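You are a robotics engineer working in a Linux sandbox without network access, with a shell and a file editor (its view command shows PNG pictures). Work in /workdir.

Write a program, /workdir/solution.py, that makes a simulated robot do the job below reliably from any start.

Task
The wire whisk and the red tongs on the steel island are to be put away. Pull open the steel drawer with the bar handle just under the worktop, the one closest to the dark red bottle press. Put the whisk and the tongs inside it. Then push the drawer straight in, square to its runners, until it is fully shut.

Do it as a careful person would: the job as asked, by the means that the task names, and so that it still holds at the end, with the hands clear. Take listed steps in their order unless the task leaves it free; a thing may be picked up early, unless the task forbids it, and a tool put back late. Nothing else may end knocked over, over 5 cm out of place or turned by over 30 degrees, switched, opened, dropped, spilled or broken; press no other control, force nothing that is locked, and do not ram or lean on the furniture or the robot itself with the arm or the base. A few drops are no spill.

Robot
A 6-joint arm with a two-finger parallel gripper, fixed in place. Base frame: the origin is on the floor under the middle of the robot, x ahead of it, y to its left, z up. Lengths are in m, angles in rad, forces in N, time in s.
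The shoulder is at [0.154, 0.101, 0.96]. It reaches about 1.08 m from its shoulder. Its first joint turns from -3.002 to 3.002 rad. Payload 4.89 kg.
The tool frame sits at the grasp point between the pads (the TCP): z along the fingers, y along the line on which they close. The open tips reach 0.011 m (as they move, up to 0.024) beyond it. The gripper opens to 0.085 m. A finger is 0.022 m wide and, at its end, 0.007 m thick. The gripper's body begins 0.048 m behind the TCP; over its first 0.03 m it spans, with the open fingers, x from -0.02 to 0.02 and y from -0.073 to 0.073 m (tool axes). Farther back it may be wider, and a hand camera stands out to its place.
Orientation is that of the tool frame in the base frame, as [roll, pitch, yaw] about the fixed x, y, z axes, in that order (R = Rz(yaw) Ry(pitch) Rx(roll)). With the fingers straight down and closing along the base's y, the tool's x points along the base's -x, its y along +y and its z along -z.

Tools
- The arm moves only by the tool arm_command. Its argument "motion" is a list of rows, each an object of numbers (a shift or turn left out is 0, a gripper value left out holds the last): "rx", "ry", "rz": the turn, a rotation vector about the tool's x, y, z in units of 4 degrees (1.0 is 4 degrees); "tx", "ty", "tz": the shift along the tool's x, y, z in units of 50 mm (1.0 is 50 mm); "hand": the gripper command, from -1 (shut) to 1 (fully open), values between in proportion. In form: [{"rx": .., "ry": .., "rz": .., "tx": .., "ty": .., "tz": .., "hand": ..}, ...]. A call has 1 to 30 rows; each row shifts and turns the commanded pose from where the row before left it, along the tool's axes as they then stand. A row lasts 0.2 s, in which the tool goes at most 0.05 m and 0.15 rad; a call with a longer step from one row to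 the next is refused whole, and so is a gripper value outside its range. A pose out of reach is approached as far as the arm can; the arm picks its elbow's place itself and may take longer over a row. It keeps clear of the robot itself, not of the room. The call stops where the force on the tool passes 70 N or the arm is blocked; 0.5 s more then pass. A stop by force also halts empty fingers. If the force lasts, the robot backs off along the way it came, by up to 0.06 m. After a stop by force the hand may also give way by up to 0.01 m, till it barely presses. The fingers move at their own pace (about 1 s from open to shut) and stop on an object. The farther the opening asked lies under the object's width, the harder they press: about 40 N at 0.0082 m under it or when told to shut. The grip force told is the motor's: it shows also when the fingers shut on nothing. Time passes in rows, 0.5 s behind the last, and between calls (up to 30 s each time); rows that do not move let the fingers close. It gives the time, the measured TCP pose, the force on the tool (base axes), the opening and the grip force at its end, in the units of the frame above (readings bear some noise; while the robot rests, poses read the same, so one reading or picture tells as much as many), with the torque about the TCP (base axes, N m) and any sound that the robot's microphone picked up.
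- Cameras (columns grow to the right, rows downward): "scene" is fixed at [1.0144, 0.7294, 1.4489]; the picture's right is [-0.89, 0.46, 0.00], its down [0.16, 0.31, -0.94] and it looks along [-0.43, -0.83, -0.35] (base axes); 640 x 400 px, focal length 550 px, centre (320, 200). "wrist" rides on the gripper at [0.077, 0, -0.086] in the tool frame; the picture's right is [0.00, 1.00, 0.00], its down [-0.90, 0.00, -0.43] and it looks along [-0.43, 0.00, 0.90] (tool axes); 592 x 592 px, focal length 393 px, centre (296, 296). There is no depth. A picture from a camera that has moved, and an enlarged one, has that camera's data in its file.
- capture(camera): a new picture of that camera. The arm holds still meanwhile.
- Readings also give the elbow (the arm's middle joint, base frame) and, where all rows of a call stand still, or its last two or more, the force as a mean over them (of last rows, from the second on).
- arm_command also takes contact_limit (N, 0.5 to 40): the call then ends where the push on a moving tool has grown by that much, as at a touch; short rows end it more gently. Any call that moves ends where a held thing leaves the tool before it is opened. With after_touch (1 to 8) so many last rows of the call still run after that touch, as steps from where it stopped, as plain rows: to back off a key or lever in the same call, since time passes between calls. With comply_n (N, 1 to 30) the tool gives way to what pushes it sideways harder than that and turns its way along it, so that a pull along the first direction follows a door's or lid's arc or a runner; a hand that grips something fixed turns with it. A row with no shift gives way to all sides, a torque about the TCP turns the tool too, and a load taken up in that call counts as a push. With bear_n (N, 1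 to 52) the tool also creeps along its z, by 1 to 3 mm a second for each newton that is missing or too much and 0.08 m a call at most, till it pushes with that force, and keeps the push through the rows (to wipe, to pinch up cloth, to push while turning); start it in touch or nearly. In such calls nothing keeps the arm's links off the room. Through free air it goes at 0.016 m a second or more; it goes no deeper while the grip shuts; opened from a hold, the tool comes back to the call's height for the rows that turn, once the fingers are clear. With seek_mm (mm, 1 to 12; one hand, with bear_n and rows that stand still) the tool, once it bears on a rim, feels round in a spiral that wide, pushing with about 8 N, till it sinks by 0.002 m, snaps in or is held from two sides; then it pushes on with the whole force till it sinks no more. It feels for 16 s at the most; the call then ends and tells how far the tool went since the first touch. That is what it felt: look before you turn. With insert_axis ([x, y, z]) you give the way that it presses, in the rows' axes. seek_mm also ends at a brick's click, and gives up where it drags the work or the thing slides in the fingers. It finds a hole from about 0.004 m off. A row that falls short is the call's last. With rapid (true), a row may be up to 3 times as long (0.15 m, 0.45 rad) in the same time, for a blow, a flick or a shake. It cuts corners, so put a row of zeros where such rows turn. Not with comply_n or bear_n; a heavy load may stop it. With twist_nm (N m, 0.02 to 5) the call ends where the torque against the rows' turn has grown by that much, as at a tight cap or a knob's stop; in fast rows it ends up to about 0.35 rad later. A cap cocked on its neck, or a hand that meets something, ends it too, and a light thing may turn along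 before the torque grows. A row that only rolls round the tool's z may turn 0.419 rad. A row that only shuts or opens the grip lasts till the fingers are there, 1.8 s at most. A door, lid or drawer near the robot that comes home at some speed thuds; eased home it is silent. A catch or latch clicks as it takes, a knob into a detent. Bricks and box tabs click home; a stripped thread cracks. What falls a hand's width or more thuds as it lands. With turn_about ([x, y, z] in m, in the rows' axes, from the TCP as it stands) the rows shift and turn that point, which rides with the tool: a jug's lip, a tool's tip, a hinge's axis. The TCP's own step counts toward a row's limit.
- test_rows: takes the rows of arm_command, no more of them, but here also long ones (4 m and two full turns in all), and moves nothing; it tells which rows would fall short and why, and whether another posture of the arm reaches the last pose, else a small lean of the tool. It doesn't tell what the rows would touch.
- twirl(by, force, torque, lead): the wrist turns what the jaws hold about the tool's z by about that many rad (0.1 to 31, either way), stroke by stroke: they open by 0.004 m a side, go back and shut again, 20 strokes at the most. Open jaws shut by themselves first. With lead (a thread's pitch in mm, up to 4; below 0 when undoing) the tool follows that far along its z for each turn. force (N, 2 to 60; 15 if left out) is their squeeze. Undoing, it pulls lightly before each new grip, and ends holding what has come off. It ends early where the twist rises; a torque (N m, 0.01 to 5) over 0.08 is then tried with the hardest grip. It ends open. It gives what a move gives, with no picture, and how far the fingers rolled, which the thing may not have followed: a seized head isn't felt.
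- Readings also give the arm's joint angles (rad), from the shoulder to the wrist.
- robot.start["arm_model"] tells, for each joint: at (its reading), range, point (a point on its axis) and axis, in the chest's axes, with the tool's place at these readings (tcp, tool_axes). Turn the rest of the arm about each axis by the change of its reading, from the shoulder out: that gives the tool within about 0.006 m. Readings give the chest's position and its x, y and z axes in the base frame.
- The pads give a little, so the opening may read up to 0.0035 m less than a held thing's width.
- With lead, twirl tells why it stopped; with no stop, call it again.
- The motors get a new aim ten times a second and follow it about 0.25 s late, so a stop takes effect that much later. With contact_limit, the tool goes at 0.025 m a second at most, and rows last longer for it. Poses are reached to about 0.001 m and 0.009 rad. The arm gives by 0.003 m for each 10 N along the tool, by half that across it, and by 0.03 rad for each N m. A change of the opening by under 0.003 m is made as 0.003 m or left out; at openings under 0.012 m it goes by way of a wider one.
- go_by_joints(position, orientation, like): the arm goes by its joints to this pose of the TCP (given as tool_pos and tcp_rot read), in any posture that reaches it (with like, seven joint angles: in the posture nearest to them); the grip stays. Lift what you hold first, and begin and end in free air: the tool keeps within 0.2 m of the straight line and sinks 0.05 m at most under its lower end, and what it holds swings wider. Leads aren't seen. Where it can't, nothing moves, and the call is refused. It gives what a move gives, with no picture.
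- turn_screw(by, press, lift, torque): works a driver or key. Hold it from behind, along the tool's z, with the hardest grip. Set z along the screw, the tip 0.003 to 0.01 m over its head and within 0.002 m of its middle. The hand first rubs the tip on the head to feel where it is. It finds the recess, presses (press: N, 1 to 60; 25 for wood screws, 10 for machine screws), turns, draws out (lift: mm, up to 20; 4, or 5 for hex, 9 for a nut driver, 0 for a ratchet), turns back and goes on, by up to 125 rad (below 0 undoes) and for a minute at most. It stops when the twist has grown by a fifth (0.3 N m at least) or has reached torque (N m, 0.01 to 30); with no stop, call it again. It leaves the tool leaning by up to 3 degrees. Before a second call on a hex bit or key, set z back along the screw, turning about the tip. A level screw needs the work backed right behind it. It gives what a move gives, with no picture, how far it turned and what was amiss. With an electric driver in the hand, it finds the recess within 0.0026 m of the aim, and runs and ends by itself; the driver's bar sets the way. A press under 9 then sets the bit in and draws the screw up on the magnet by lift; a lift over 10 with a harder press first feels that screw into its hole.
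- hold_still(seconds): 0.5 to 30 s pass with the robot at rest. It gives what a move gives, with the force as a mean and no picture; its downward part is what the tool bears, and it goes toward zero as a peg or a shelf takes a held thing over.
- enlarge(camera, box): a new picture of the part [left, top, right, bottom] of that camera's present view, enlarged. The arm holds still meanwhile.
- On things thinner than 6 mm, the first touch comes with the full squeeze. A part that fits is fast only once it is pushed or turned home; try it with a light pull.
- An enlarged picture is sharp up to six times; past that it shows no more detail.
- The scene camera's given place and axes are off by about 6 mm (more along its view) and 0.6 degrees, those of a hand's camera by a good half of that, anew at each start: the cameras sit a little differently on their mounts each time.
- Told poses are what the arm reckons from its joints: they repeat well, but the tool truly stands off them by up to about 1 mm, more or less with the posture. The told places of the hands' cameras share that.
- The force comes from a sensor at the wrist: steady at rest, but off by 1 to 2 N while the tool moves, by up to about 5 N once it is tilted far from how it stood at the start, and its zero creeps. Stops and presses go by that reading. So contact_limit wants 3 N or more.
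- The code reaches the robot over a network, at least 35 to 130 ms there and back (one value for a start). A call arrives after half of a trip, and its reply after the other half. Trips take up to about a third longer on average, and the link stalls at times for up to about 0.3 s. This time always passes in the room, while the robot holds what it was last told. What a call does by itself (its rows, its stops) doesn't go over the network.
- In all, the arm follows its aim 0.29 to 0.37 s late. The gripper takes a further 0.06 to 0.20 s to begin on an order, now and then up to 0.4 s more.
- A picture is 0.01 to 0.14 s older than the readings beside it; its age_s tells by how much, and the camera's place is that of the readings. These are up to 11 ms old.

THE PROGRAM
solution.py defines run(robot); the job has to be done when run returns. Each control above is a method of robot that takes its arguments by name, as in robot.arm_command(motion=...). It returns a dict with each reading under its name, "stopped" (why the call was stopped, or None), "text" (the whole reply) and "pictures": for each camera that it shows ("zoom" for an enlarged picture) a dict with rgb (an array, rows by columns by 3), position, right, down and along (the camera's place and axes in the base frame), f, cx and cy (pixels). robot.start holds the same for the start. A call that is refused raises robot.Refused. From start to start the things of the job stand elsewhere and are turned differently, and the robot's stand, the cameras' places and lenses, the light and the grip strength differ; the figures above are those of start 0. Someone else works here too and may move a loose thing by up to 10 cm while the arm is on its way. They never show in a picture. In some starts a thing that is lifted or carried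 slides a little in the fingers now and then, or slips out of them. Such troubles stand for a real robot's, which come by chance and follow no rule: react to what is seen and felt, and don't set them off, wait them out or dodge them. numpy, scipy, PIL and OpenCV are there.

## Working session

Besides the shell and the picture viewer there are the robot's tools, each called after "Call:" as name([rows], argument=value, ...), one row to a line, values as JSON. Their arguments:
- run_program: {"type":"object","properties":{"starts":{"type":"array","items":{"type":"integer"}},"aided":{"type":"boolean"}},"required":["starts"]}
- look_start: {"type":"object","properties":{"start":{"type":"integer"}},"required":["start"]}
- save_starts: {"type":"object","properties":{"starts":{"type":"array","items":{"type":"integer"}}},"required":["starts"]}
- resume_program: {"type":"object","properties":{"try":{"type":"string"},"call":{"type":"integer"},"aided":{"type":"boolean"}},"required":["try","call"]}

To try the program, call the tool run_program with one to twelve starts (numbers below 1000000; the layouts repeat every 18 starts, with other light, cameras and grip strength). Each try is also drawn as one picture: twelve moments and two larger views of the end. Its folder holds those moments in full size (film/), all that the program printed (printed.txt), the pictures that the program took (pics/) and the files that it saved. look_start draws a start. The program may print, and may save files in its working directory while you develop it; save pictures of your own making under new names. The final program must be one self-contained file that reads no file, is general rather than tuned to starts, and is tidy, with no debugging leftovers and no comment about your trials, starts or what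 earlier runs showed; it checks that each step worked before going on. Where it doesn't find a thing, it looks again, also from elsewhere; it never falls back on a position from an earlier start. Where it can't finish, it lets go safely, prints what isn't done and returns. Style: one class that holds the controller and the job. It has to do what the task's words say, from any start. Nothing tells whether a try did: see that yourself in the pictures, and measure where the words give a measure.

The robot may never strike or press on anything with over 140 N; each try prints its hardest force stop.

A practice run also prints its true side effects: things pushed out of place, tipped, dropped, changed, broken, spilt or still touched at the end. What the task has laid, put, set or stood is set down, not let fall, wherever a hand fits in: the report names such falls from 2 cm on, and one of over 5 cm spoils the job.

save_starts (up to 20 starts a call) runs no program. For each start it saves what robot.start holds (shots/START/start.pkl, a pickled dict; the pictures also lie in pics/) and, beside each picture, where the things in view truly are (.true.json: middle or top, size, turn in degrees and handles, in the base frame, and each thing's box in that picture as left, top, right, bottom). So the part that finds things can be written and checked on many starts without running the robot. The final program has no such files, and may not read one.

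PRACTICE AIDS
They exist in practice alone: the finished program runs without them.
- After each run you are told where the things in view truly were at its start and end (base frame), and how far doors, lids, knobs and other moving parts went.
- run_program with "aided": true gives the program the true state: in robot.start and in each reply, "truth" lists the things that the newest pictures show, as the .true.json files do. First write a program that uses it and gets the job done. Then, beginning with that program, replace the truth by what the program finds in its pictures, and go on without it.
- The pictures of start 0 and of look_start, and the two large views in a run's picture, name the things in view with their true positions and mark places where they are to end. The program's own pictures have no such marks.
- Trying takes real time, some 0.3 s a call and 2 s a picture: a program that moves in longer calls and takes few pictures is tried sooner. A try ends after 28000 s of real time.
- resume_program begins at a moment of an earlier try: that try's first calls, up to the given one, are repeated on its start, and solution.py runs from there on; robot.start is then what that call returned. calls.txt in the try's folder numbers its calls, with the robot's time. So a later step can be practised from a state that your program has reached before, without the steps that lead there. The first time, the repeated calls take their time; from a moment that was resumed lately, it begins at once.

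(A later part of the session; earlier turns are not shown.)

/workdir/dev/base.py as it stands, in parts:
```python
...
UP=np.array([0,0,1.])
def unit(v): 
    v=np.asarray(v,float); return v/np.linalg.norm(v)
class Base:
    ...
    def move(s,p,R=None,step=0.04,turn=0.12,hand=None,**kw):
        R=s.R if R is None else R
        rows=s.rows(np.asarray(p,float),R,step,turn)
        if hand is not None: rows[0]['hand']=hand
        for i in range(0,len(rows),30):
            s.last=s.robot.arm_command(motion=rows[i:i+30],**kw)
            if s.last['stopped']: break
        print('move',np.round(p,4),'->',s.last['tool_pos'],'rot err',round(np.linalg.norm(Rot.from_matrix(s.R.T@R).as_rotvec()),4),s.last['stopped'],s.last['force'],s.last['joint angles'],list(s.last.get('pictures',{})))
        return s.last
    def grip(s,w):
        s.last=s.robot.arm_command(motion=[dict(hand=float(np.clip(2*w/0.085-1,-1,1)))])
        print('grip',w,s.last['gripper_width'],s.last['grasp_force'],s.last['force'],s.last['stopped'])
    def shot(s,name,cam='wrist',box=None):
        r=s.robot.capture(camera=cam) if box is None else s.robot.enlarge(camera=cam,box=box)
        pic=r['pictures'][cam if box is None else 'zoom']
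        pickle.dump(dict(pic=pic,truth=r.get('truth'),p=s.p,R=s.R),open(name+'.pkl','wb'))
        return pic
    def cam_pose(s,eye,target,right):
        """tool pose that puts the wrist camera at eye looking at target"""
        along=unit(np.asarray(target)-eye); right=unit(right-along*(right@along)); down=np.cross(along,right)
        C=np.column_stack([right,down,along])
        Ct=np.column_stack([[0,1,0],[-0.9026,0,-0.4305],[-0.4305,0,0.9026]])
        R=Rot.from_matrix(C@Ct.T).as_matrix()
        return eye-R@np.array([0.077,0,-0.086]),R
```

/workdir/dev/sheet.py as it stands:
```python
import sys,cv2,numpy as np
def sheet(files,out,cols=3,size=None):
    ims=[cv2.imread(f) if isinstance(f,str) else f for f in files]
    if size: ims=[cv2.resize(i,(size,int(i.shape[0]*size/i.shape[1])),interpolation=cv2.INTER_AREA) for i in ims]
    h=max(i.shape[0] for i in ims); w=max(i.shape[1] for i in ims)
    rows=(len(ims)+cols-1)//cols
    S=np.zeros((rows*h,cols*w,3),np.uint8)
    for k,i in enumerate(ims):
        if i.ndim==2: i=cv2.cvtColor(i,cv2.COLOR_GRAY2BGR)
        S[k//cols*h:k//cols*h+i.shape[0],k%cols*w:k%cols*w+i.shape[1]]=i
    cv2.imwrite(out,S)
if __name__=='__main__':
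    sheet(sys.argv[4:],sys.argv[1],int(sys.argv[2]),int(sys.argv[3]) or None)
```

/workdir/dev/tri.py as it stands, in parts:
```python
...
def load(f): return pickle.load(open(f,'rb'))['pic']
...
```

View /workdir/pics/t.png

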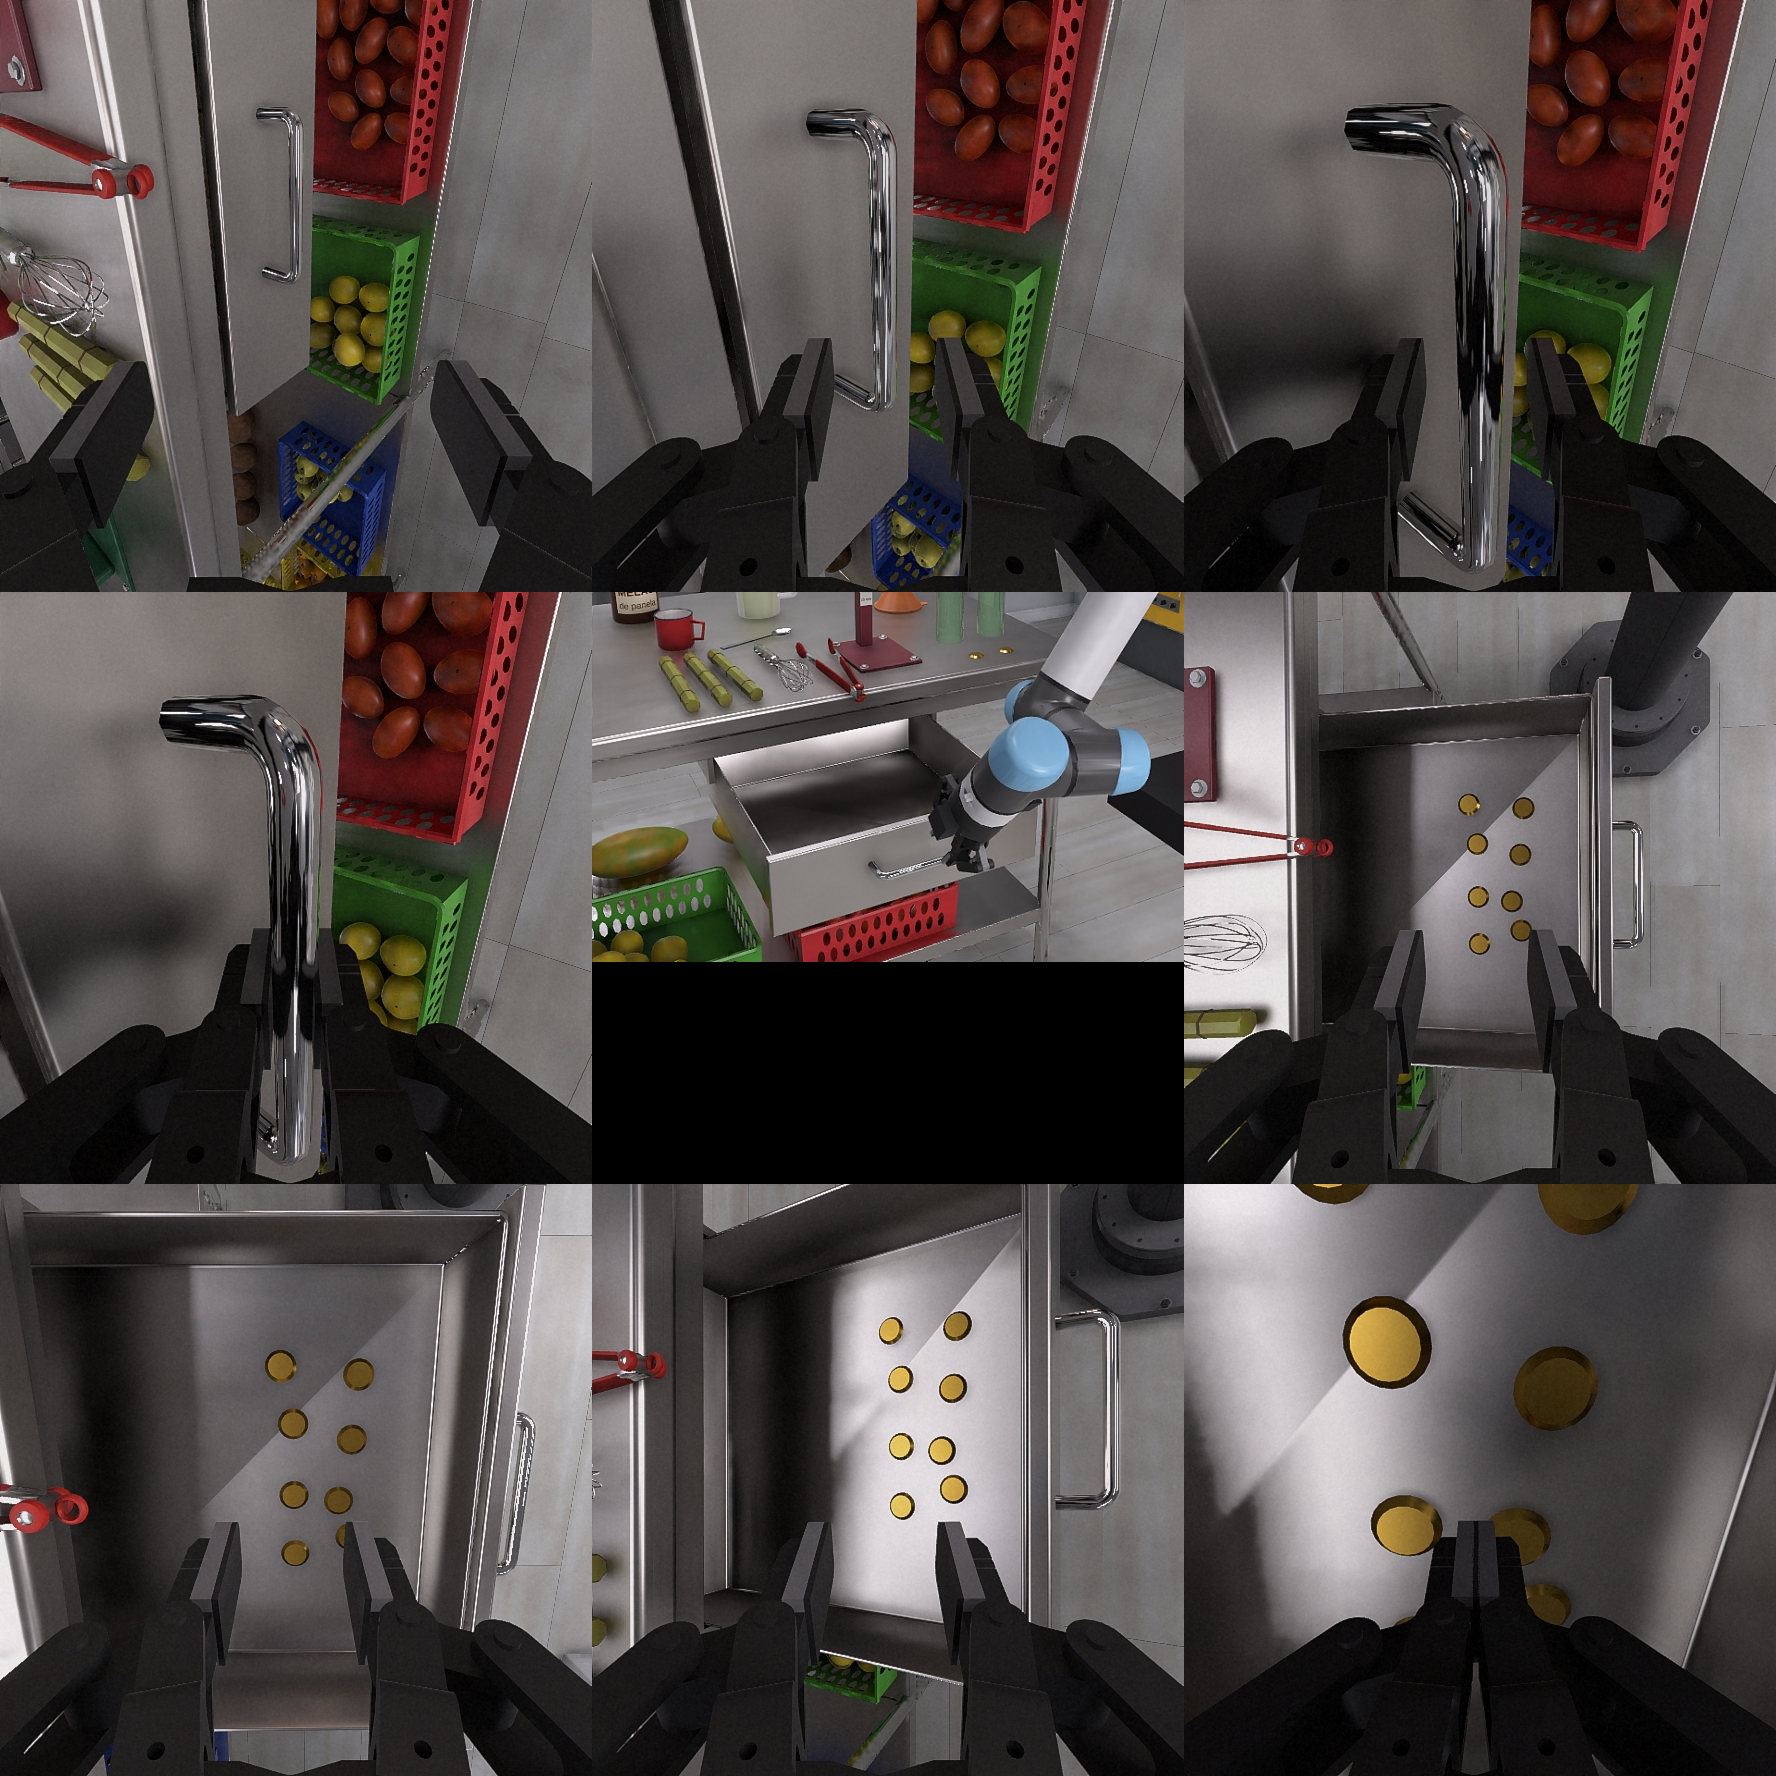

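Call:
save_starts(starts=[18,19,20,21,22,23,24,25,26,27,28,29,30,31,32,33,34,35,45,63])

```text
shots/18: start.pkl, pics/000_scene.true.json, pics/000_wrist.true.json
shots/19: start.pkl, pics/000_scene.true.json, pics/000_wrist.true.json
shots/20: start.pkl, pics/000_scene.true.json, pics/000_wrist.true.json
shots/21: start.pkl, pics/000_scene.true.json, pics/000_wrist.true.json
shots/22: start.pkl, pics/000_scene.true.json, pics/000_wrist.true.json
shots/23: start.pkl, pics/000_scene.true.json, pics/000_wrist.true.json
shots/24: start.pkl, pics/000_scene.true.json, pics/000_wrist.true.json
shots/25: start.pkl, pics/000_scene.true.json, pics/000_wrist.true.json
shots/26: start.pkl, pics/000_scene.true.json, pics/000_wrist.true.json
shots/27: start.pkl, pics/000_scene.true.json, pics/000_wrist.true.json
shots/28: start.pkl, pics/000_scene.true.json, pics/000_wrist.true.json
shots/29: start.pkl, pics/000_scene.true.json, pics/000_wrist.true.json
shots/30: start.pkl, pics/000_scene.true.json, pics/000_wrist.true.json
shots/31: start.pkl, pics/000_scene.true.json, pics/000_wrist.true.json
shots/32: start.pkl, pics/000_scene.true.json, pics/000_wrist.true.json
shots/33: start.pkl, pics/000_scene.true.json, pics/000_wrist.true.json
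shots/34: start.pkl, pics/000_scene.true.json, pics/000_wrist.true.json
shots/35: start.pkl, pics/000_scene.true.json, pics/000_wrist.true.json
shots/45: start.pkl, pics/000_scene.true.json, pics/000_wrist.true.json
shots/63: start.pkl, pics/000_scene.true.json, pics/000_wrist.true.json
```

```bash
cd /workdir; cat > dev/e3.py <<'EOF'
def run(robot):
    b=Base(robot)
    tr=robot.start['truth']
    d=[t for t in tr if 'drawer' in t['name']][0]
    H=np.array(d['handles'][0]); n=unit(d['axis']); u=np.cross(n,UP)
    P=lambda a,o,z: np.array([*(H+a*u+o*n)[:2],z])
    b.move(np.r_[b.p[:2],1.25])
    for k,(e,t) in enumerate([(P(-0.25,0.15,1.4),P(-0.15,-0.2,0.9)),(P(0.0,0.0,1.35),P(-0.05,-0.2,0.9)),(P(0.02,-0.1,1.25),P(-0.1,-0.25,0.9))]):
        p,R=b.cam_pose(e,t,u)
        b.move(p,R); b.shot(f'v{k}')
EOF
cat dev/base.py dev/e3.py > solution.py
```

```text
(no output)
```

Call:
run_program(starts=[9,7], aided=true)

```text
start 9: the program ran to its end; ended at 9 s after 7 calls; force stops 0; side effects: none; picture: runs/005_start9/film.png
truly, at the start (base frame, m): crown cap drawer middle [0.777, 0.001, 0.736], slid to 0.0 (shut 0.0, open 0.32); whisk middle [0.813, 0.035, 0.927], turned 135.0 degrees; tongs middle [0.742, -0.182, 0.917], turned 45.0 degrees
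truly, at the end (base frame, m): crown cap drawer middle [0.777, 0.001, 0.736], slid to 0.0 (shut 0.0, open 0.32); whisk middle [0.813, 0.035, 0.927], turned 135.0 degrees; tongs middle [0.742, -0.182, 0.917], turned 45.0 degrees; capper lever middle [0.739, -0.174, 1.298], turned to 100.0 degrees (shut 100.0, open -4.0); sugar cane length middle [0.88, 0.089, 0.912], turned -131.0 degrees; sugar cane length middle [0.916, 0.124, 0.912], turned -133.0 degrees; coffee spoon middle [0.948, -0.127, 0.903], turned -120.0 degrees; sugar cane length middle [0.951, 0.159, 0.912], turned -135.0 degrees; glass juice bottle middle [0.566, -0.255, 1.01], turned -135.0 degrees; coffee cup middle [1.073, -0.044, 0.934], turned -175.0 degrees; crown cap middle [0.488, -0.177, 0.902], turned 135.0 degrees; limeade jug middle [1.015, -0.306, 0.975], turned 5.0 degrees
truly, parts that move: crown cap drawer slides from 0 (shut) to 320 (open) mm: 0 at the start, 0 to 0 on the way, 0 at the end; capper lever turns from 100 (shut) to -4 (open) degrees: 100 at the start, 100 to 100 on the way, 100 at the end
move [0.3058 0.3835 1.25  ] -> [0.3054, 0.3834, 1.2503] rot err 0.001 None [0.1, 0.0, -0.5] [0.703, -0.098, 0.0, 1.386, 1.29, 1.571, 0.702] []
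move [0.444  0.0058 1.3291] -> [0.4436, 0.0054, 1.3295] rot err 0.0018 None [-0.7, -0.3, 1.0] [-0.394, -0.337, 0.0, 1.417, 1.283, 1.496, 0.318] []
move [0.6957 0.0665 1.2625] -> [0.6955, 0.0668, 1.2626] rot err 0.0042 None [-0.1, 0.3, 0.0] [-0.086, 0.478, 0.0, 0.63, 1.031, 1.625, 0.745] []
move [ 0.7628 -0.0036  1.1657] -> [0.763, -0.0043, 1.165] rot err 0.0075 None [0.8, 0.4, -0.2] [-0.136, 0.74, 0.0, 0.45, 0.972, 1.747, 0.798] []

start 7: the program ran to its end; ended at 8 s after 7 calls; force stops 0; side effects: none; picture: runs/005_start7/film.png
truly, at the start (base frame, m): crown cap drawer middle [0.741, -0.105, 0.736], slid to 0.0 (shut 0.0, open 0.32); whisk middle [0.778, -0.071, 0.927], turned 135.0 degrees; tongs middle [0.582, -0.155, 0.917], turned -139.0 degrees; glass juice bottle middle [0.53, -0.361, 1.01], turned -135.0 degrees; capper lever middle [0.704, -0.28, 1.298], turned to 100.0 degrees (shut 100.0, open -4.0); glass juice bottle middle [0.46, -0.431, 1.01], turned -135.0 degrees; crown cap middle [0.453, -0.283, 0.902], turned 135.0 degrees; crown cap middle [0.403, -0.332, 0.902], turned 135.0 degrees; funnel middle [0.707, -0.566, 0.962], turned -135.0 degrees
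truly, at the end (base frame, m): crown cap drawer middle [0.741, -0.105, 0.736], slid to 0.0 (shut 0.0, open 0.32); whisk middle [0.778, -0.071, 0.927], turned 135.0 degrees; tongs middle [0.582, -0.155, 0.917], turned -139.0 degrees; capper lever middle [0.704, -0.28, 1.298], turned to 100.0 degrees (shut 100.0, open -4.0); sugar cane length middle [0.845, -0.017, 0.912], turned -131.0 degrees; sugar cane length middle [0.88, 0.018, 0.912], turned -133.0 degrees; coffee spoon middle [0.912, -0.233, 0.903], turned -120.0 degrees; sugar cane length middle [0.916, 0.053, 0.912], turned -135.0 degrees; glass juice bottle middle [0.53, -0.361, 1.01], turned -135.0 degrees; coffee cup middle [1.038, -0.15, 0.934], turned -175.0 degrees; crown cap middle [0.453, -0.283, 0.902], turned 135.0 degrees; limeade jug middle [0.979, -0.412, 0.975], turned 5.0 degrees
truly, parts that move: crown cap drawer slides from 0 (shut) to 320 (open) mm: 0 at the start, 0 to 0 on the way, 0 at the end; capper lever turns from 100 (shut) to -4 (open) degrees: 100 at the start, 100 to 100 on the way, 100 at the end
move [ 0.5038 -0.246   1.25  ] -> [0.5036, -0.2454, 1.2499] rot err 0.0028 None [0.0, 0.5, -0.4] [-0.773, 0.026, 0.0, 1.269, 1.297, 1.571, -0.773] []
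move [ 0.408  -0.1002  1.3291] -> [0.4082, -0.1006, 1.3302] rot err 0.0017 None [0.0, 0.1, -0.2] [-0.764, -0.377, 0.0, 1.426, 1.213, 1.428, -0.047] []
move [ 0.6597 -0.0395  1.2625] -> [0.6601, -0.039, 1.261] rot err 0.0037 None [-0.2, 0.2, -0.3] [-0.262, 0.347, 0.0, 0.833, 1.11, 1.639, 0.569] []
move [ 0.7268 -0.1096  1.1657] -> [0.7267, -0.1101, 1.1659] rot err 0.0068 None [0.1, 0.6, 0.7] [-0.288, 0.597, 0.0, 0.702, 1.112, 1.777, 0.641] []
```

```bash
cd /workdir; python3 dev/sheet.py pics/t.png 3 592 $(ls runs/005_start9/pics/*.png | tail -n +3) $(ls runs/005_start7/pics/*.png | tail -n +3); python3 -c "
import pickle,json,numpy as np
UP=np.array([0,0,1.])
for s in [k+j for k in range(18) for j in (0,18)]+[45,63]:
    d=pickle.load(open(f'shots/{s}/start.pkl','rb'))
    T={t['name']:t for t in json.load(open(f'shots/{s}/pics/000_scene.true.json'))['things']}
    dr=T['crown cap drawer'];H=np.array(dr['handles'][0]);n=np.array(dr['axis']);n/=np.linalg.norm(n);u=np.cross(n,UP)
    L=lambda p:np.array([(np.array(p)-H)@u,(np.array(p)-H)@n]).round(3).tolist()
    y0=np.degrees(np.arctan2(u[1],u[0]))
    print(s,'rob',L([0,0,0]),'tcp',L(d['tool_pos']),d['tool_pos'][2],*[(k,L(T[k]['centre']),round((T[k]['yaw']-y0+180)%360-180)) for k in('whisk','tongs') if k in T],'cam',L(d['pictures']['scene']['position']))
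"
```

```text
0 rob [-0.55, 0.47] tcp [-0.041, 0.237] 1.2272 ('whisk', [0.05, -0.18], 90) ('tongs', [-0.027, -0.134], -92) cam [0.464, 1.199]
18 rob [-0.55, 0.47] tcp [-0.218, 0.156] 1.1358 ('whisk', [0.05, -0.18], 90) ('tongs', [-0.027, -0.134], -92) cam [0.455, 0.832]
1 rob [-0.501, 0.42] tcp [0.037, 0.467] 1.1491 ('whisk', [0.041, -0.16], -83) ('tongs', [-0.055, -0.205], 90) cam [0.589, 0.749]
19 rob [-0.501, 0.42] tcp [-0.247, -0.08] 1.1686 ('whisk', [0.041, -0.16], -83) ('tongs', [-0.055, -0.205], 90) cam [0.509, 0.795]
2 rob [-0.55, 0.47] tcp [-0.09, 0.122] 1.1534 ('whisk', [0.04, -0.182], 81) ('tongs', [-0.054, -0.205], 90) cam [1.026, 0.883]
20 rob [-0.55, 0.47] tcp [-0.486, 0.021] 1.2153 ('whisk', [0.04, -0.182], 81) ('tongs', [-0.054, -0.205], 90) cam [1.575, 1.379]
3 rob [-0.5, 0.47] tcp [0.054, 0.325] 1.164 ('whisk', [0.043, -0.153], 98) ('tongs', [-0.054, -0.204], 90) cam [1.425, 0.947]
21 rob [-0.5, 0.47] tcp [0.021, 0.223] 1.192 ('whisk', [0.043, -0.153], 98) ('tongs', [-0.054, -0.204], 90) cam [0.918, 0.383]
4 rob [-0.55, 0.42] tcp [-0.324, 0.003] 1.2246 ('whisk', [0.05, -0.18], 90) ('tongs', [-0.066, -0.144], 90) cam [0.533, 0.827]
22 rob [-0.55, 0.42] tcp [-0.025, 0.225] 1.1714 ('whisk', [0.05, -0.18], 90) ('tongs', [-0.067, -0.144], 90) cam [0.96, 0.906]
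5 rob [-0.5, 0.47] tcp [-0.068, 0.173] 1.1879 ('whisk', [0.048, -0.185], 82) ('tongs', [-0.054, -0.204], 90) cam [0.511, 1.239]
23 rob [-0.5, 0.47] tcp [-0.195, -0.007] 1.1475 ('whisk', [0.048, -0.185], 82) ('tongs', [-0.054, -0.204], 90) cam [0.465, 0.849]
6 rob [-0.55, 0.42] tcp [-0.298, 0.001] 1.1851 ('whisk', [0.055, -0.156], -90) ('tongs', [-0.054, -0.205], 90) cam [0.335, 1.234]
24 rob [-0.55, 0.42] tcp [-0.094, 0.122] 1.1608 ('whisk', [0.055, -0.156], -90) ('tongs', [-0.054, -0.205], 90) cam [0.295, 0.915]
7 rob [-0.45, 0.42] tcp [-0.267, -0.11] 1.169 ('whisk', [0.05, -0.18], 90) ('tongs', [-0.148, -0.101], 176) cam [0.998, 0.848]
25 rob [-0.45, 0.42] tcp [-0.077, 0.104] 1.1736 ('whisk', [0.05, -0.18], 90) ('tongs', [-0.148, -0.101], 176) cam [0.812, 0.488]
8 rob [-0.45, 0.42] tcp [-0.03, 0.183] 1.1615 ('whisk', [0.04, -0.168], 92) ('tongs', [-0.054, -0.205], 90) cam [0.922, 0.433]
26 rob [-0.45, 0.42] tcp [-0.063, 0.17] 1.1841 ('whisk', [0.04, -0.168], 92) ('tongs', [-0.054, -0.205], 90) cam [0.042, 0.997]
9 rob [-0.55, 0.371] tcp [-0.063, 0.425] 1.0018 ('whisk', [0.049, -0.18], 90) ('tongs', [-0.154, -0.283], 0) cam [0.537, 0.78]
27 rob [-0.55, 0.371] tcp [-0.366, -0.099] 1.0388 ('whisk', [0.049, -0.18], 90) ('tongs', [-0.154, -0.283], 0) cam [0.148, 0.949]
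10 rob [-0.45, 0.42] tcp [-0.116, -0.03] 1.1655 ('whisk', [0.039, -0.172], 93) ('tongs', [-0.07, -0.204], -81) cam [0.041, 1.006]
28 rob [-0.45, 0.42] tcp [-0.163, -0.113] 1.1572 ('whisk', [0.039, -0.172], 93) ('tongs', [-0.07, -0.204], -81) cam [0.672, 0.72]
11 rob [-0.55, 0.47] tcp [-0.098, 0.324] 1.2103 ('whisk', [0.05, -0.18], 90) ('tongs', [-0.023, -0.133], -86) cam [0.467, 0.826]
29 rob [-0.55, 0.47] tcp [-0.077, 0.442] 1.2102 ('whisk', [0.05, -0.18], 90) ('tongs', [-0.023, -0.133], -86) cam [0.399, 0.874]
12 rob [-0.501, 0.42] tcp [-0.098, 0.029] 1.167 ('whisk', [0.049, -0.18], 90) ('tongs', [-0.028, -0.182], 89) cam [0.208, 0.972]
30 rob [-0.501, 0.42] tcp [-0.402, -0.132] 1.2215 ('whisk', [0.049, -0.18], 90) ('tongs', [-0.028, -0.182], 89) cam [-0.047, 1.045]
13 rob [-0.5, 0.47] tcp [-0.034, 0.394] 1.2333 ('whisk', [0.05, -0.18], 90) ('tongs', [-0.035, -0.138], 93) cam [1.13, 0.708]
31 rob [-0.5, 0.47] tcp [-0.32, -0.114] 1.1298 ('whisk', [0.05, -0.18], 90) ('tongs', [-0.035, -0.138], 93) cam [0.014, 1.029]
14 rob [-0.45, 0.42] tcp [0.021, 0.424] 1.203 ('whisk', [0.05, -0.18], 90) ('tongs', [-0.042, -0.169], -79) cam [1.52, 0.824]
32 rob [-0.45, 0.42] tcp [-0.021, 0.132] 1.2208 ('whisk', [0.05, -0.18], 90) ('tongs', [-0.042, -0.169], -79) cam [0.866, 0.459]
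15 rob [-0.5, 0.42] tcp [-0.026, 0.415] 1.2286 ('whisk', [0.019, -0.189], -92) ('tongs', [-0.055, -0.205], 90) cam [0.752, 0.634]
33 rob [-0.5, 0.42] tcp [-0.458, -0.063] 1.1586 ('whisk', [0.019, -0.189], -92) ('tongs', [-0.055, -0.205], 90) cam [0.389, 0.85]
16 rob [-0.501, 0.42] tcp [-0.14, 0.112] 1.2375 ('whisk', [0.064, -0.179], 92) ('tongs', [-0.055, -0.205], 90) cam [0.692, 0.683]
34 rob [-0.501, 0.42] tcp [-0.186, -0.044] 1.1432 ('whisk', [0.064, -0.179], 92) ('tongs', [-0.055, -0.205], 90) cam [1.029, 0.829]
17 rob [-0.5, 0.47] tcp [-0.384, -0.071] 1.1934 ('whisk', [0.03, -0.177], 88) ('tongs', [-0.054, -0.204], 90) cam [0.257, 0.929]
35 rob [-0.5, 0.47] tcp [-0.233, -0.023] 1.1307 ('whisk', [0.03, -0.177], 88) ('tongs', [-0.054, -0.204], 90) cam [0.122, 0.947]
45 rob [-0.55, 0.371] tcp [-0.046, 0.393] 1.0185 ('whisk', [0.049, -0.18], 90) ('tongs', [-0.154, -0.283], 0) cam [0.234, 0.886]
63 rob [-0.55, 0.371] tcp [-0.121, 0.01] 1.0131 ('whisk', [0.049, -0.18], 90) ('tongs', [-0.154, -0.283], 0) cam [0.318, 0.893]
```

View /workdir/pics/t.png

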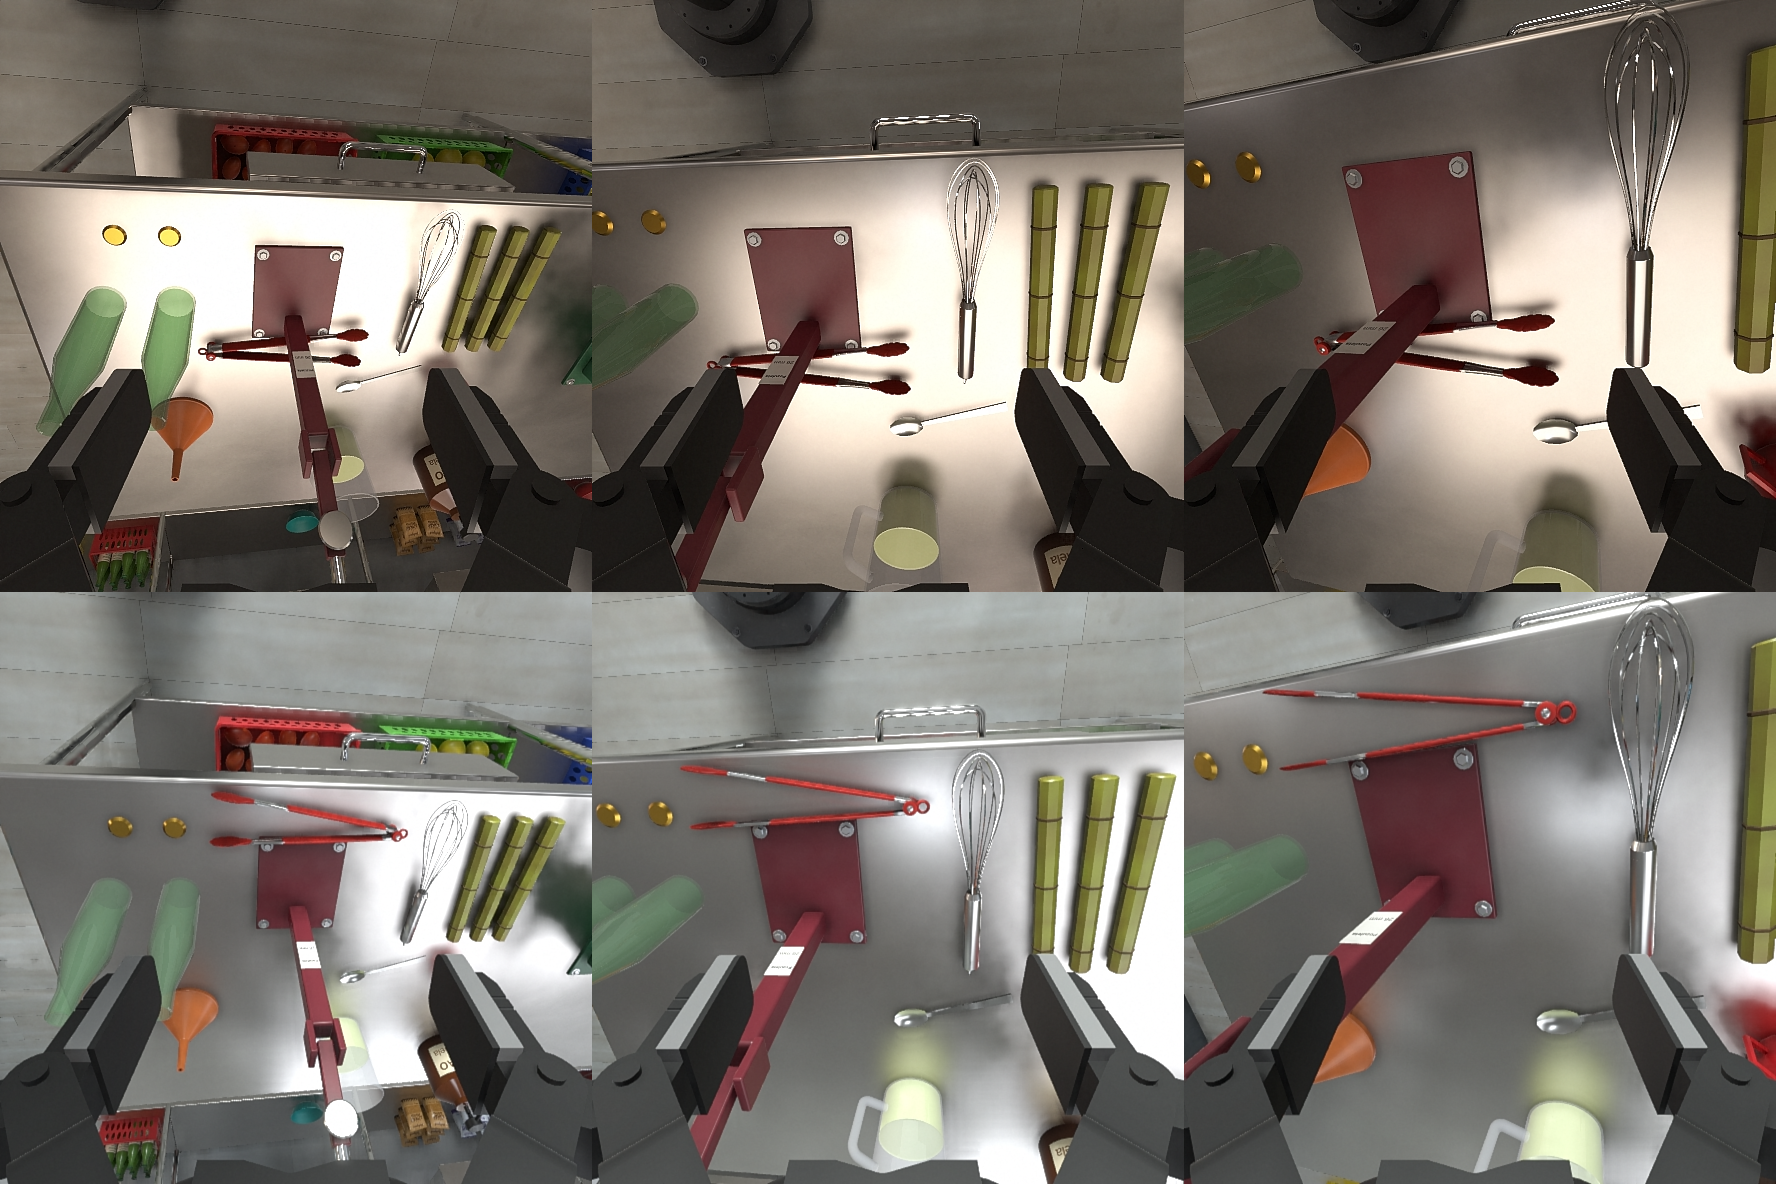

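```bash
cd /workdir/dev; cat > plan0.py <<'EOF'
import numpy as np,pickle,json,itertools,sys
from scipy.spatial.transform import Rotation as Rot
UP=np.array([0,0,1.])
def unit(v): return v/np.linalg.norm(v,axis=-1,keepdims=True)
def dot(a,b): return (a*b).sum(-1)
def posture(p,R,base):
    x,z=R[...,0],R[...,2]
    w2=p-0.242*z; d=w2-base
    q1=np.arctan2(d[:,1],d[:,0])-np.arcsin(0.134/np.hypot(d[:,0],d[:,1]))
    e=np.stack([np.cos(q1),np.sin(q1),0*q1],-1); L=np.cross(UP,e)
    a=unit(np.cross(z,L)); w1=w2-0.1*a
    rho,h=dot(w1-base,e),w1[:,2]-base[2]
    c=(rho**2+h**2-0.425**2-0.392**2)/(2*0.425*0.392); q3=np.arccos(np.clip(c,-1,1))
    q2=np.arctan2(rho,h)-np.arctan2(0.392*np.sin(q3),0.425+0.392*np.cos(q3))
    q=np.stack([q1,q2,q3,q2+q3+np.arctan2(a[:,2],dot(a,e)),np.arccos(dot(z,L)),np.arctan2(dot(np.cross(x,a),z),-dot(x,a))],-1)
    el=base+0.425*(e*np.sin(q2)[:,None]+UP*np.cos(q2)[:,None])+0.007*L
    f=w1-0.127*L
    pts=[el+(f-el)*t for t in np.linspace(0,1,14)]+[f+L*t for t in np.linspace(-0.02,0.127,6)]+[w1+a*t for t in(-0.01,0.035,0.07,0.11)]+[p-z*t for t in np.linspace(0.105,0.262,7)]
    return q,np.stack(pts,1),np.full(len(pts),0.04)
def hand(w):
    S=[(0.083,0,-0.095,0.022),(0.055,0,-0.11,0.012),(-0.045,0,-0.11,0.02)]
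    for s in(-1,1): S+=[(0,s*(0.045+0.1*w),-0.07,0.021),(0,s*(w/2+0.018),-0.035,0.016),(0,s*(w/2+0.003),-0.005,0.011)]
    return np.array(S)
def capdist(P,a,b,r):
    a,b=np.array(a),np.array(b);t=np.clip((P-a)@(b-a)/((b-a)@(b-a)),0,1)
    return np.linalg.norm(P-a-t[...,None]*(b-a),axis=-1)-r
OBS=[((-.15,-.245,.9),(-.15,-.245,1.13),.02),((-.15,-.245,1.135),(-.15,-.245,1.16),.03),((-.15,-.245,1.15),(-.15,-.31,1.46),.014),((-.15,-.24,1.23),(-.15,-.26,1.23),.02),
 ((-.33,-.21,.9),(-.33,-.21,1.02),.029),((-.33,-.21,.9),(-.33,-.21,1.108),.014),((-.43,-.21,.9),(-.43,-.21,1.02),.029),((-.43,-.21,.9),(-.43,-.21,1.108),.014),
 ((-.35,-.48,.9),(-.35,-.48,.91),.06),((-.35,-.48,.9),(-.35,-.48,1.02),.01),((-.05,-.564,.9),(-.05,-.564,1.03),.065),((.178,-.42,.9),(.178,-.42,.94),.05)]
if __name__=='__main__':
  for s in map(int,sys.argv[1:]):
    T={t['name']:t for t in json.load(open(f'../shots/{s}/pics/000_scene.true.json'))['things']}
    dr=T['crown cap drawer'];H=np.array(dr['handles'][0]);H[2]=0;n=unit(np.array(dr['axis']));u=np.cross(n,UP);F=np.array([u,n,UP])
    base=F@(np.array([0.06,0,0.96])-H)
    t=T['tongs'];yaw=np.radians(t['yaw']);ax=F@[np.cos(yaw),np.sin(yaw),0];c=F@(np.array(t['centre'])-H)
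    side=np.cross(UP,ax);piv=c-0.125*ax-0.018*side; ax=Rot.from_rotvec([0,0,-0.12]).apply(ax);piv=c-0.125*ax-0.014*side*0;piv=c-0.127*np.array(F@[np.cos(yaw),np.sin(yaw),0])-0.008*side
    C=np.array(list(itertools.product(np.arange(0.02,0.24,0.01),np.radians(np.arange(-45,46,5)),np.radians(np.arange(-25,26,5)),(0,1))))
    R0=np.column_stack([ax,np.cross(-UP,ax),-UP])
    R=R0@Rot.from_euler('XYZ',np.c_[C[:,2],C[:,1],C[:,3]*np.pi]).as_matrix()
    p=piv+C[:,:1]*ax;p[:,2]=0.915;p=p-0.012*R[...,2]
    q,P,r=posture(p,R,base);h=hand(0.05)
    P=np.concatenate([P,p[:,None]+np.einsum('nij,kj->nki',R,h[:,:3])],1);r=np.r_[r,h[:,3]]
    D=np.stack([capdist(P,*o)-r for o in OBS],-1);cl=D.min((1,2));cl[q[:,2]<0.2]=-1;cl[abs(q[:,5])>3]=-1
    print('start',s,'pivot',piv.round(3),ax.round(2))
    for mr in (0,10,15,25):
      m=np.where(abs(C[:,2])<=np.radians(mr)+1e-6,np.minimum(cl,0.04)-0.05*abs(C[:,0]-0.12)-0.003*abs(C[:,1]),-9)
      for i in np.argsort(-m)[:2]: print('  ',mr,C[i,0].round(2),np.degrees(C[i,1:3]).round(),C[i,3],'clear',cl[i].round(3),np.unravel_index(D[i].argmin(),D[i].shape),q[i].round(2))
EOF
python3 plan0.py 9 1 10 7 0 | sed 's/np.int64//g'
```

```text
start 9 pivot [-0.281 -0.291  0.917] [ 0.99 -0.12  0.  ]
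   0 0.04 [-5.  0.] 0.0 clear 0.01 ((16), (5)) [-1.34  0.53  1.44  1.95  1.65  1.93]
   0 0.04 [-5.  0.] 1.0 clear 0.01 ((16), (5)) [-1.34  0.53  1.44  1.95  1.65 -1.21]
   10 0.05 [ 0. 10.] 1.0 clear 0.034 ((17), (5)) [-1.37  0.6   1.31  1.74  1.52 -1.26]
   10 0.05 [ 0. 10.] 0.0 clear 0.034 ((17), (5)) [-1.37  0.6   1.31  1.74  1.52  1.88]
   15 0.05 [ 0. 15.] 1.0 clear 0.041 ((37), (0)) [-1.38  0.65  1.22  1.62  1.49 -1.27]
   15 0.05 [ 0. 15.] 0.0 clear 0.041 ((34), (0)) [-1.38  0.65  1.22  1.62  1.49  1.87]
   25 0.06 [ 0. 25.] 1.0 clear 0.041 ((37), (0)) [-1.39  0.77  1.01  1.36  1.44 -1.29]
   25 0.06 [ 0. 25.] 0.0 clear 0.041 ((34), (0)) [-1.39  0.77  1.01  1.36  1.44  1.85]
start 1 pivot [-0.047 -0.332  0.915] [0.12 0.99 0.  ]
   0 0.12 [-10.   0.] 1.0 clear 0.041 ((14), (1)) [-1.1   0.57  1.44  2.16  1.67 -2.56]
   0 0.12 [-10.   0.] 0.0 clear 0.041 ((14), (1)) [-1.1   0.57  1.44  2.16  1.67  0.59]
   10 0.12 [-10.   0.] 1.0 clear 0.041 ((14), (1)) [-1.1   0.57  1.44  2.16  1.67 -2.56]
   10 0.12 [-10.  -5.] 0.0 clear 0.041 ((34), (0)) [-1.12  0.54  1.5   2.24  1.59  0.57]
   15 0.12 [-10.   0.] 1.0 clear 0.041 ((14), (1)) [-1.1   0.57  1.44  2.16  1.67 -2.56]
   15 0.12 [-10.   0.] 0.0 clear 0.041 ((14), (1)) [-1.1   0.57  1.44  2.16  1.67  0.59]
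   25 0.12 [-10.  -5.] 1.0 clear 0.041 ((37), (0)) [-1.12  0.54  1.5   2.24  1.59 -2.57]
   25 0.12 [-10.  -5.] 0.0 clear 0.041 ((34), (0)) [-1.12  0.54  1.5   2.24  1.59  0.57]
start 10 pivot [-0.098 -0.08   0.916] [ 0.04 -1.    0.  ]
   0 0.1 [20.  0.] 1.0 clear 0.044 ((36), (0)) [-1.23  0.34  1.89  2.56  1.67  0.29]
   0 0.09 [15.  0.] 1.0 clear 0.044 ((33), (0)) [-1.23  0.34  1.85  2.44  1.65  0.29]
   10 0.09 [  5. -10.] 1.0 clear 0.042 ((34), (0)) [-1.19  0.42  1.64  2.09  1.76  0.34]
   10 0.1 [15. -5.] 1.0 clear 0.041 ((35), (0)) [-1.2   0.37  1.79  2.38  1.73  0.3 ]
   15 0.1 [ 10. -15.] 1.0 clear 0.041 ((35), (0)) [-1.15  0.44  1.65  2.16  1.88  0.35]
   15 0.1 [ 10. -15.] 0.0 clear 0.041 ((38), (0)) [-1.15  0.44  1.65  2.16  1.88 -2.79]
   25 0.1 [  5. -25.] 1.0 clear 0.041 ((35), (0)) [-1.1   0.52  1.5   1.92  2.    0.44]
   25 0.1 [  5. -25.] 0.0 clear 0.041 ((38), (0)) [-1.1   0.52  1.5   1.92  2.   -2.71]
start 7 pivot [-0.021 -0.102  0.917] [-0.98  0.19  0.  ]
   0 0.12 [0. 0.] 0.0 clear 0.076 ((34), (0)) [-1.29  0.19  1.94  2.13  1.57 -1.1 ]
   0 0.12 [0. 0.] 1.0 clear 0.076 ((37), (0)) [-1.29  0.19  1.94  2.13  1.57  2.04]
   10 0.12 [0. 5.] 0.0 clear 0.083 ((34), (0)) [-1.27  0.17  1.99  2.24  1.61 -1.09]
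   10 0.12 [ 0. 10.] 1.0 clear 0.09 ((37), (0)) [-1.25  0.15  2.05  2.35  1.66  2.07]
   15 0.12 [ 0. -5.] 0.0 clear 0.065 ((23), (1)) [-1.31  0.22  1.88  2.02  1.53 -1.12]
   15 0.12 [ 0. -5.] 1.0 clear 0.065 ((23), (1)) [-1.31  0.22  1.88  2.02  1.53  2.02]
   25 0.12 [ 0. -5.] 0.0 clear 0.065 ((23), (1)) [-1.31  0.22  1.88  2.02  1.53 -1.12]
   25 0.12 [ 0. -5.] 1.0 clear 0.065 ((23), (1)) [-1.31  0.22  1.88  2.02  1.53  2.02]
start 0 pivot [-0.031 -0.007  0.912] [-0.15 -0.99  0.  ]
   0 0.12 [0. 0.] 1.0 clear 0.08 ((33), (0)) [-1.12  0.65  1.25  1.9   1.57  0.61]
   0 0.12 [0. 0.] 0.0 clear 0.054 ((31), (0)) [-1.12  0.65  1.25  1.9   1.57 -2.53]
   10 0.12 [  0. -10.] 1.0 clear 0.064 ((14), (1)) [-1.07  0.73  1.1   1.72  1.71  0.67]
   10 0.12 [  0. -10.] 0.0 clear 0.064 ((14), (1)) [-1.07  0.73  1.1   1.72  1.71 -2.48]
   15 0.12 [  0. -15.] 0.0 clear 0.053 ((14), (1)) [-1.05  0.77  1.02  1.63  1.77 -2.44]
   15 0.12 [0. 0.] 1.0 clear 0.08 ((33), (0)) [-1.12  0.65  1.25  1.9   1.57  0.61]
   25 0.12 [ 0. 15.] 1.0 clear 0.057 ((23), (1)) [-1.19  0.57  1.45  2.16  1.35  0.55]
   25 0.12 [ 0. 20.] 1.0 clear 0.055 ((23), (1)) [-1.22  0.56  1.51  2.24  1.27  0.53]
```

```bash
cd /workdir; sed -i "s/pickle.dump(dict(pic=pic,truth=r.get('truth'),p=s.p,R=s.R)/pickle.dump(dict(pic=pic,truth=r.get('truth'),p=s.p,R=s.R,w=s.last['gripper_width'])/" dev/base.py
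python3 - <<'EOF'
s=open('/workdir/dev/base.py').read()
s=s.replace("        print('move',np.round","        if s.last['stopped'] or np.linalg.norm(s.p-p)>0.004: print('move',np.round").replace(",list(s.last.get('pictures',{})))",")")
open('/workdir/dev/base.py','w').write(s)
EOF
cat > dev/e4.py <<'EOF'
def run(robot):
    b=Base(robot)
    tr=robot.start['truth']
    pickle.dump(robot.start,open('start.pkl','wb'))
    d=[t for t in tr if 'drawer' in t['name']][0]
    H=np.array(d['handles'][0]); n=unit(d['axis']); u=np.cross(n,UP)
    P=lambda a,o,z: np.array([*(H+a*u+o*n)[:2],z])
    b.move(np.r_[b.p[:2],1.25])
    foot=P(-0.15,-0.245,0.9); e=unit(np.r_[foot[:2]-[0.06,0],0])
    b.move(*b.cam_pose(foot-0.38*e+0.48*UP,foot,np.cross(UP,e))); b.shot('w0')
    b.move(*b.cam_pose(P(-0.2,0.03,1.30),P(-0.2,-0.27,0.9),u)); b.shot('w1')
    b.move(*b.cam_pose(P(0.03,0.03,1.28),P(0.0,-0.27,0.9),u)); b.shot('w2')
    b.move(*b.cam_pose(P(0.0,0.36,1.02),P(-0.03,0,0.74),u)); b.shot('h1')
    th=np.radians(42); z=-UP*np.cos(th)-n*np.sin(th); x=-u; R=np.column_stack([x,np.cross(z,x),z])
    b.move(H-0.13*z,R); b.shot('h2')
    b.move(H-0.05*z,R,hand=-0.2)
    b.move(H-0.003*z,R,step=0.02,contact_limit=8)
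    b.grip(0)
    b.move(b.p+0.305*n,step=0.02,comply_n=8)
    b.grip(0.034)
    b.move(b.p-0.1*z)
    b.move(b.p+0.1*UP,hand=1)
    b.move(*b.cam_pose(P(0.0,0.19,1.15),P(0.0,0.0,0.7),u)); b.shot('d1')
    b.move(*b.cam_pose(P(-0.1,0.13,1.15),P(0.07,0.12,0.7),n)); b.shot('d2')
EOF
cat dev/base.py dev/e4.py > solution.py
```

```text
(no output)
```

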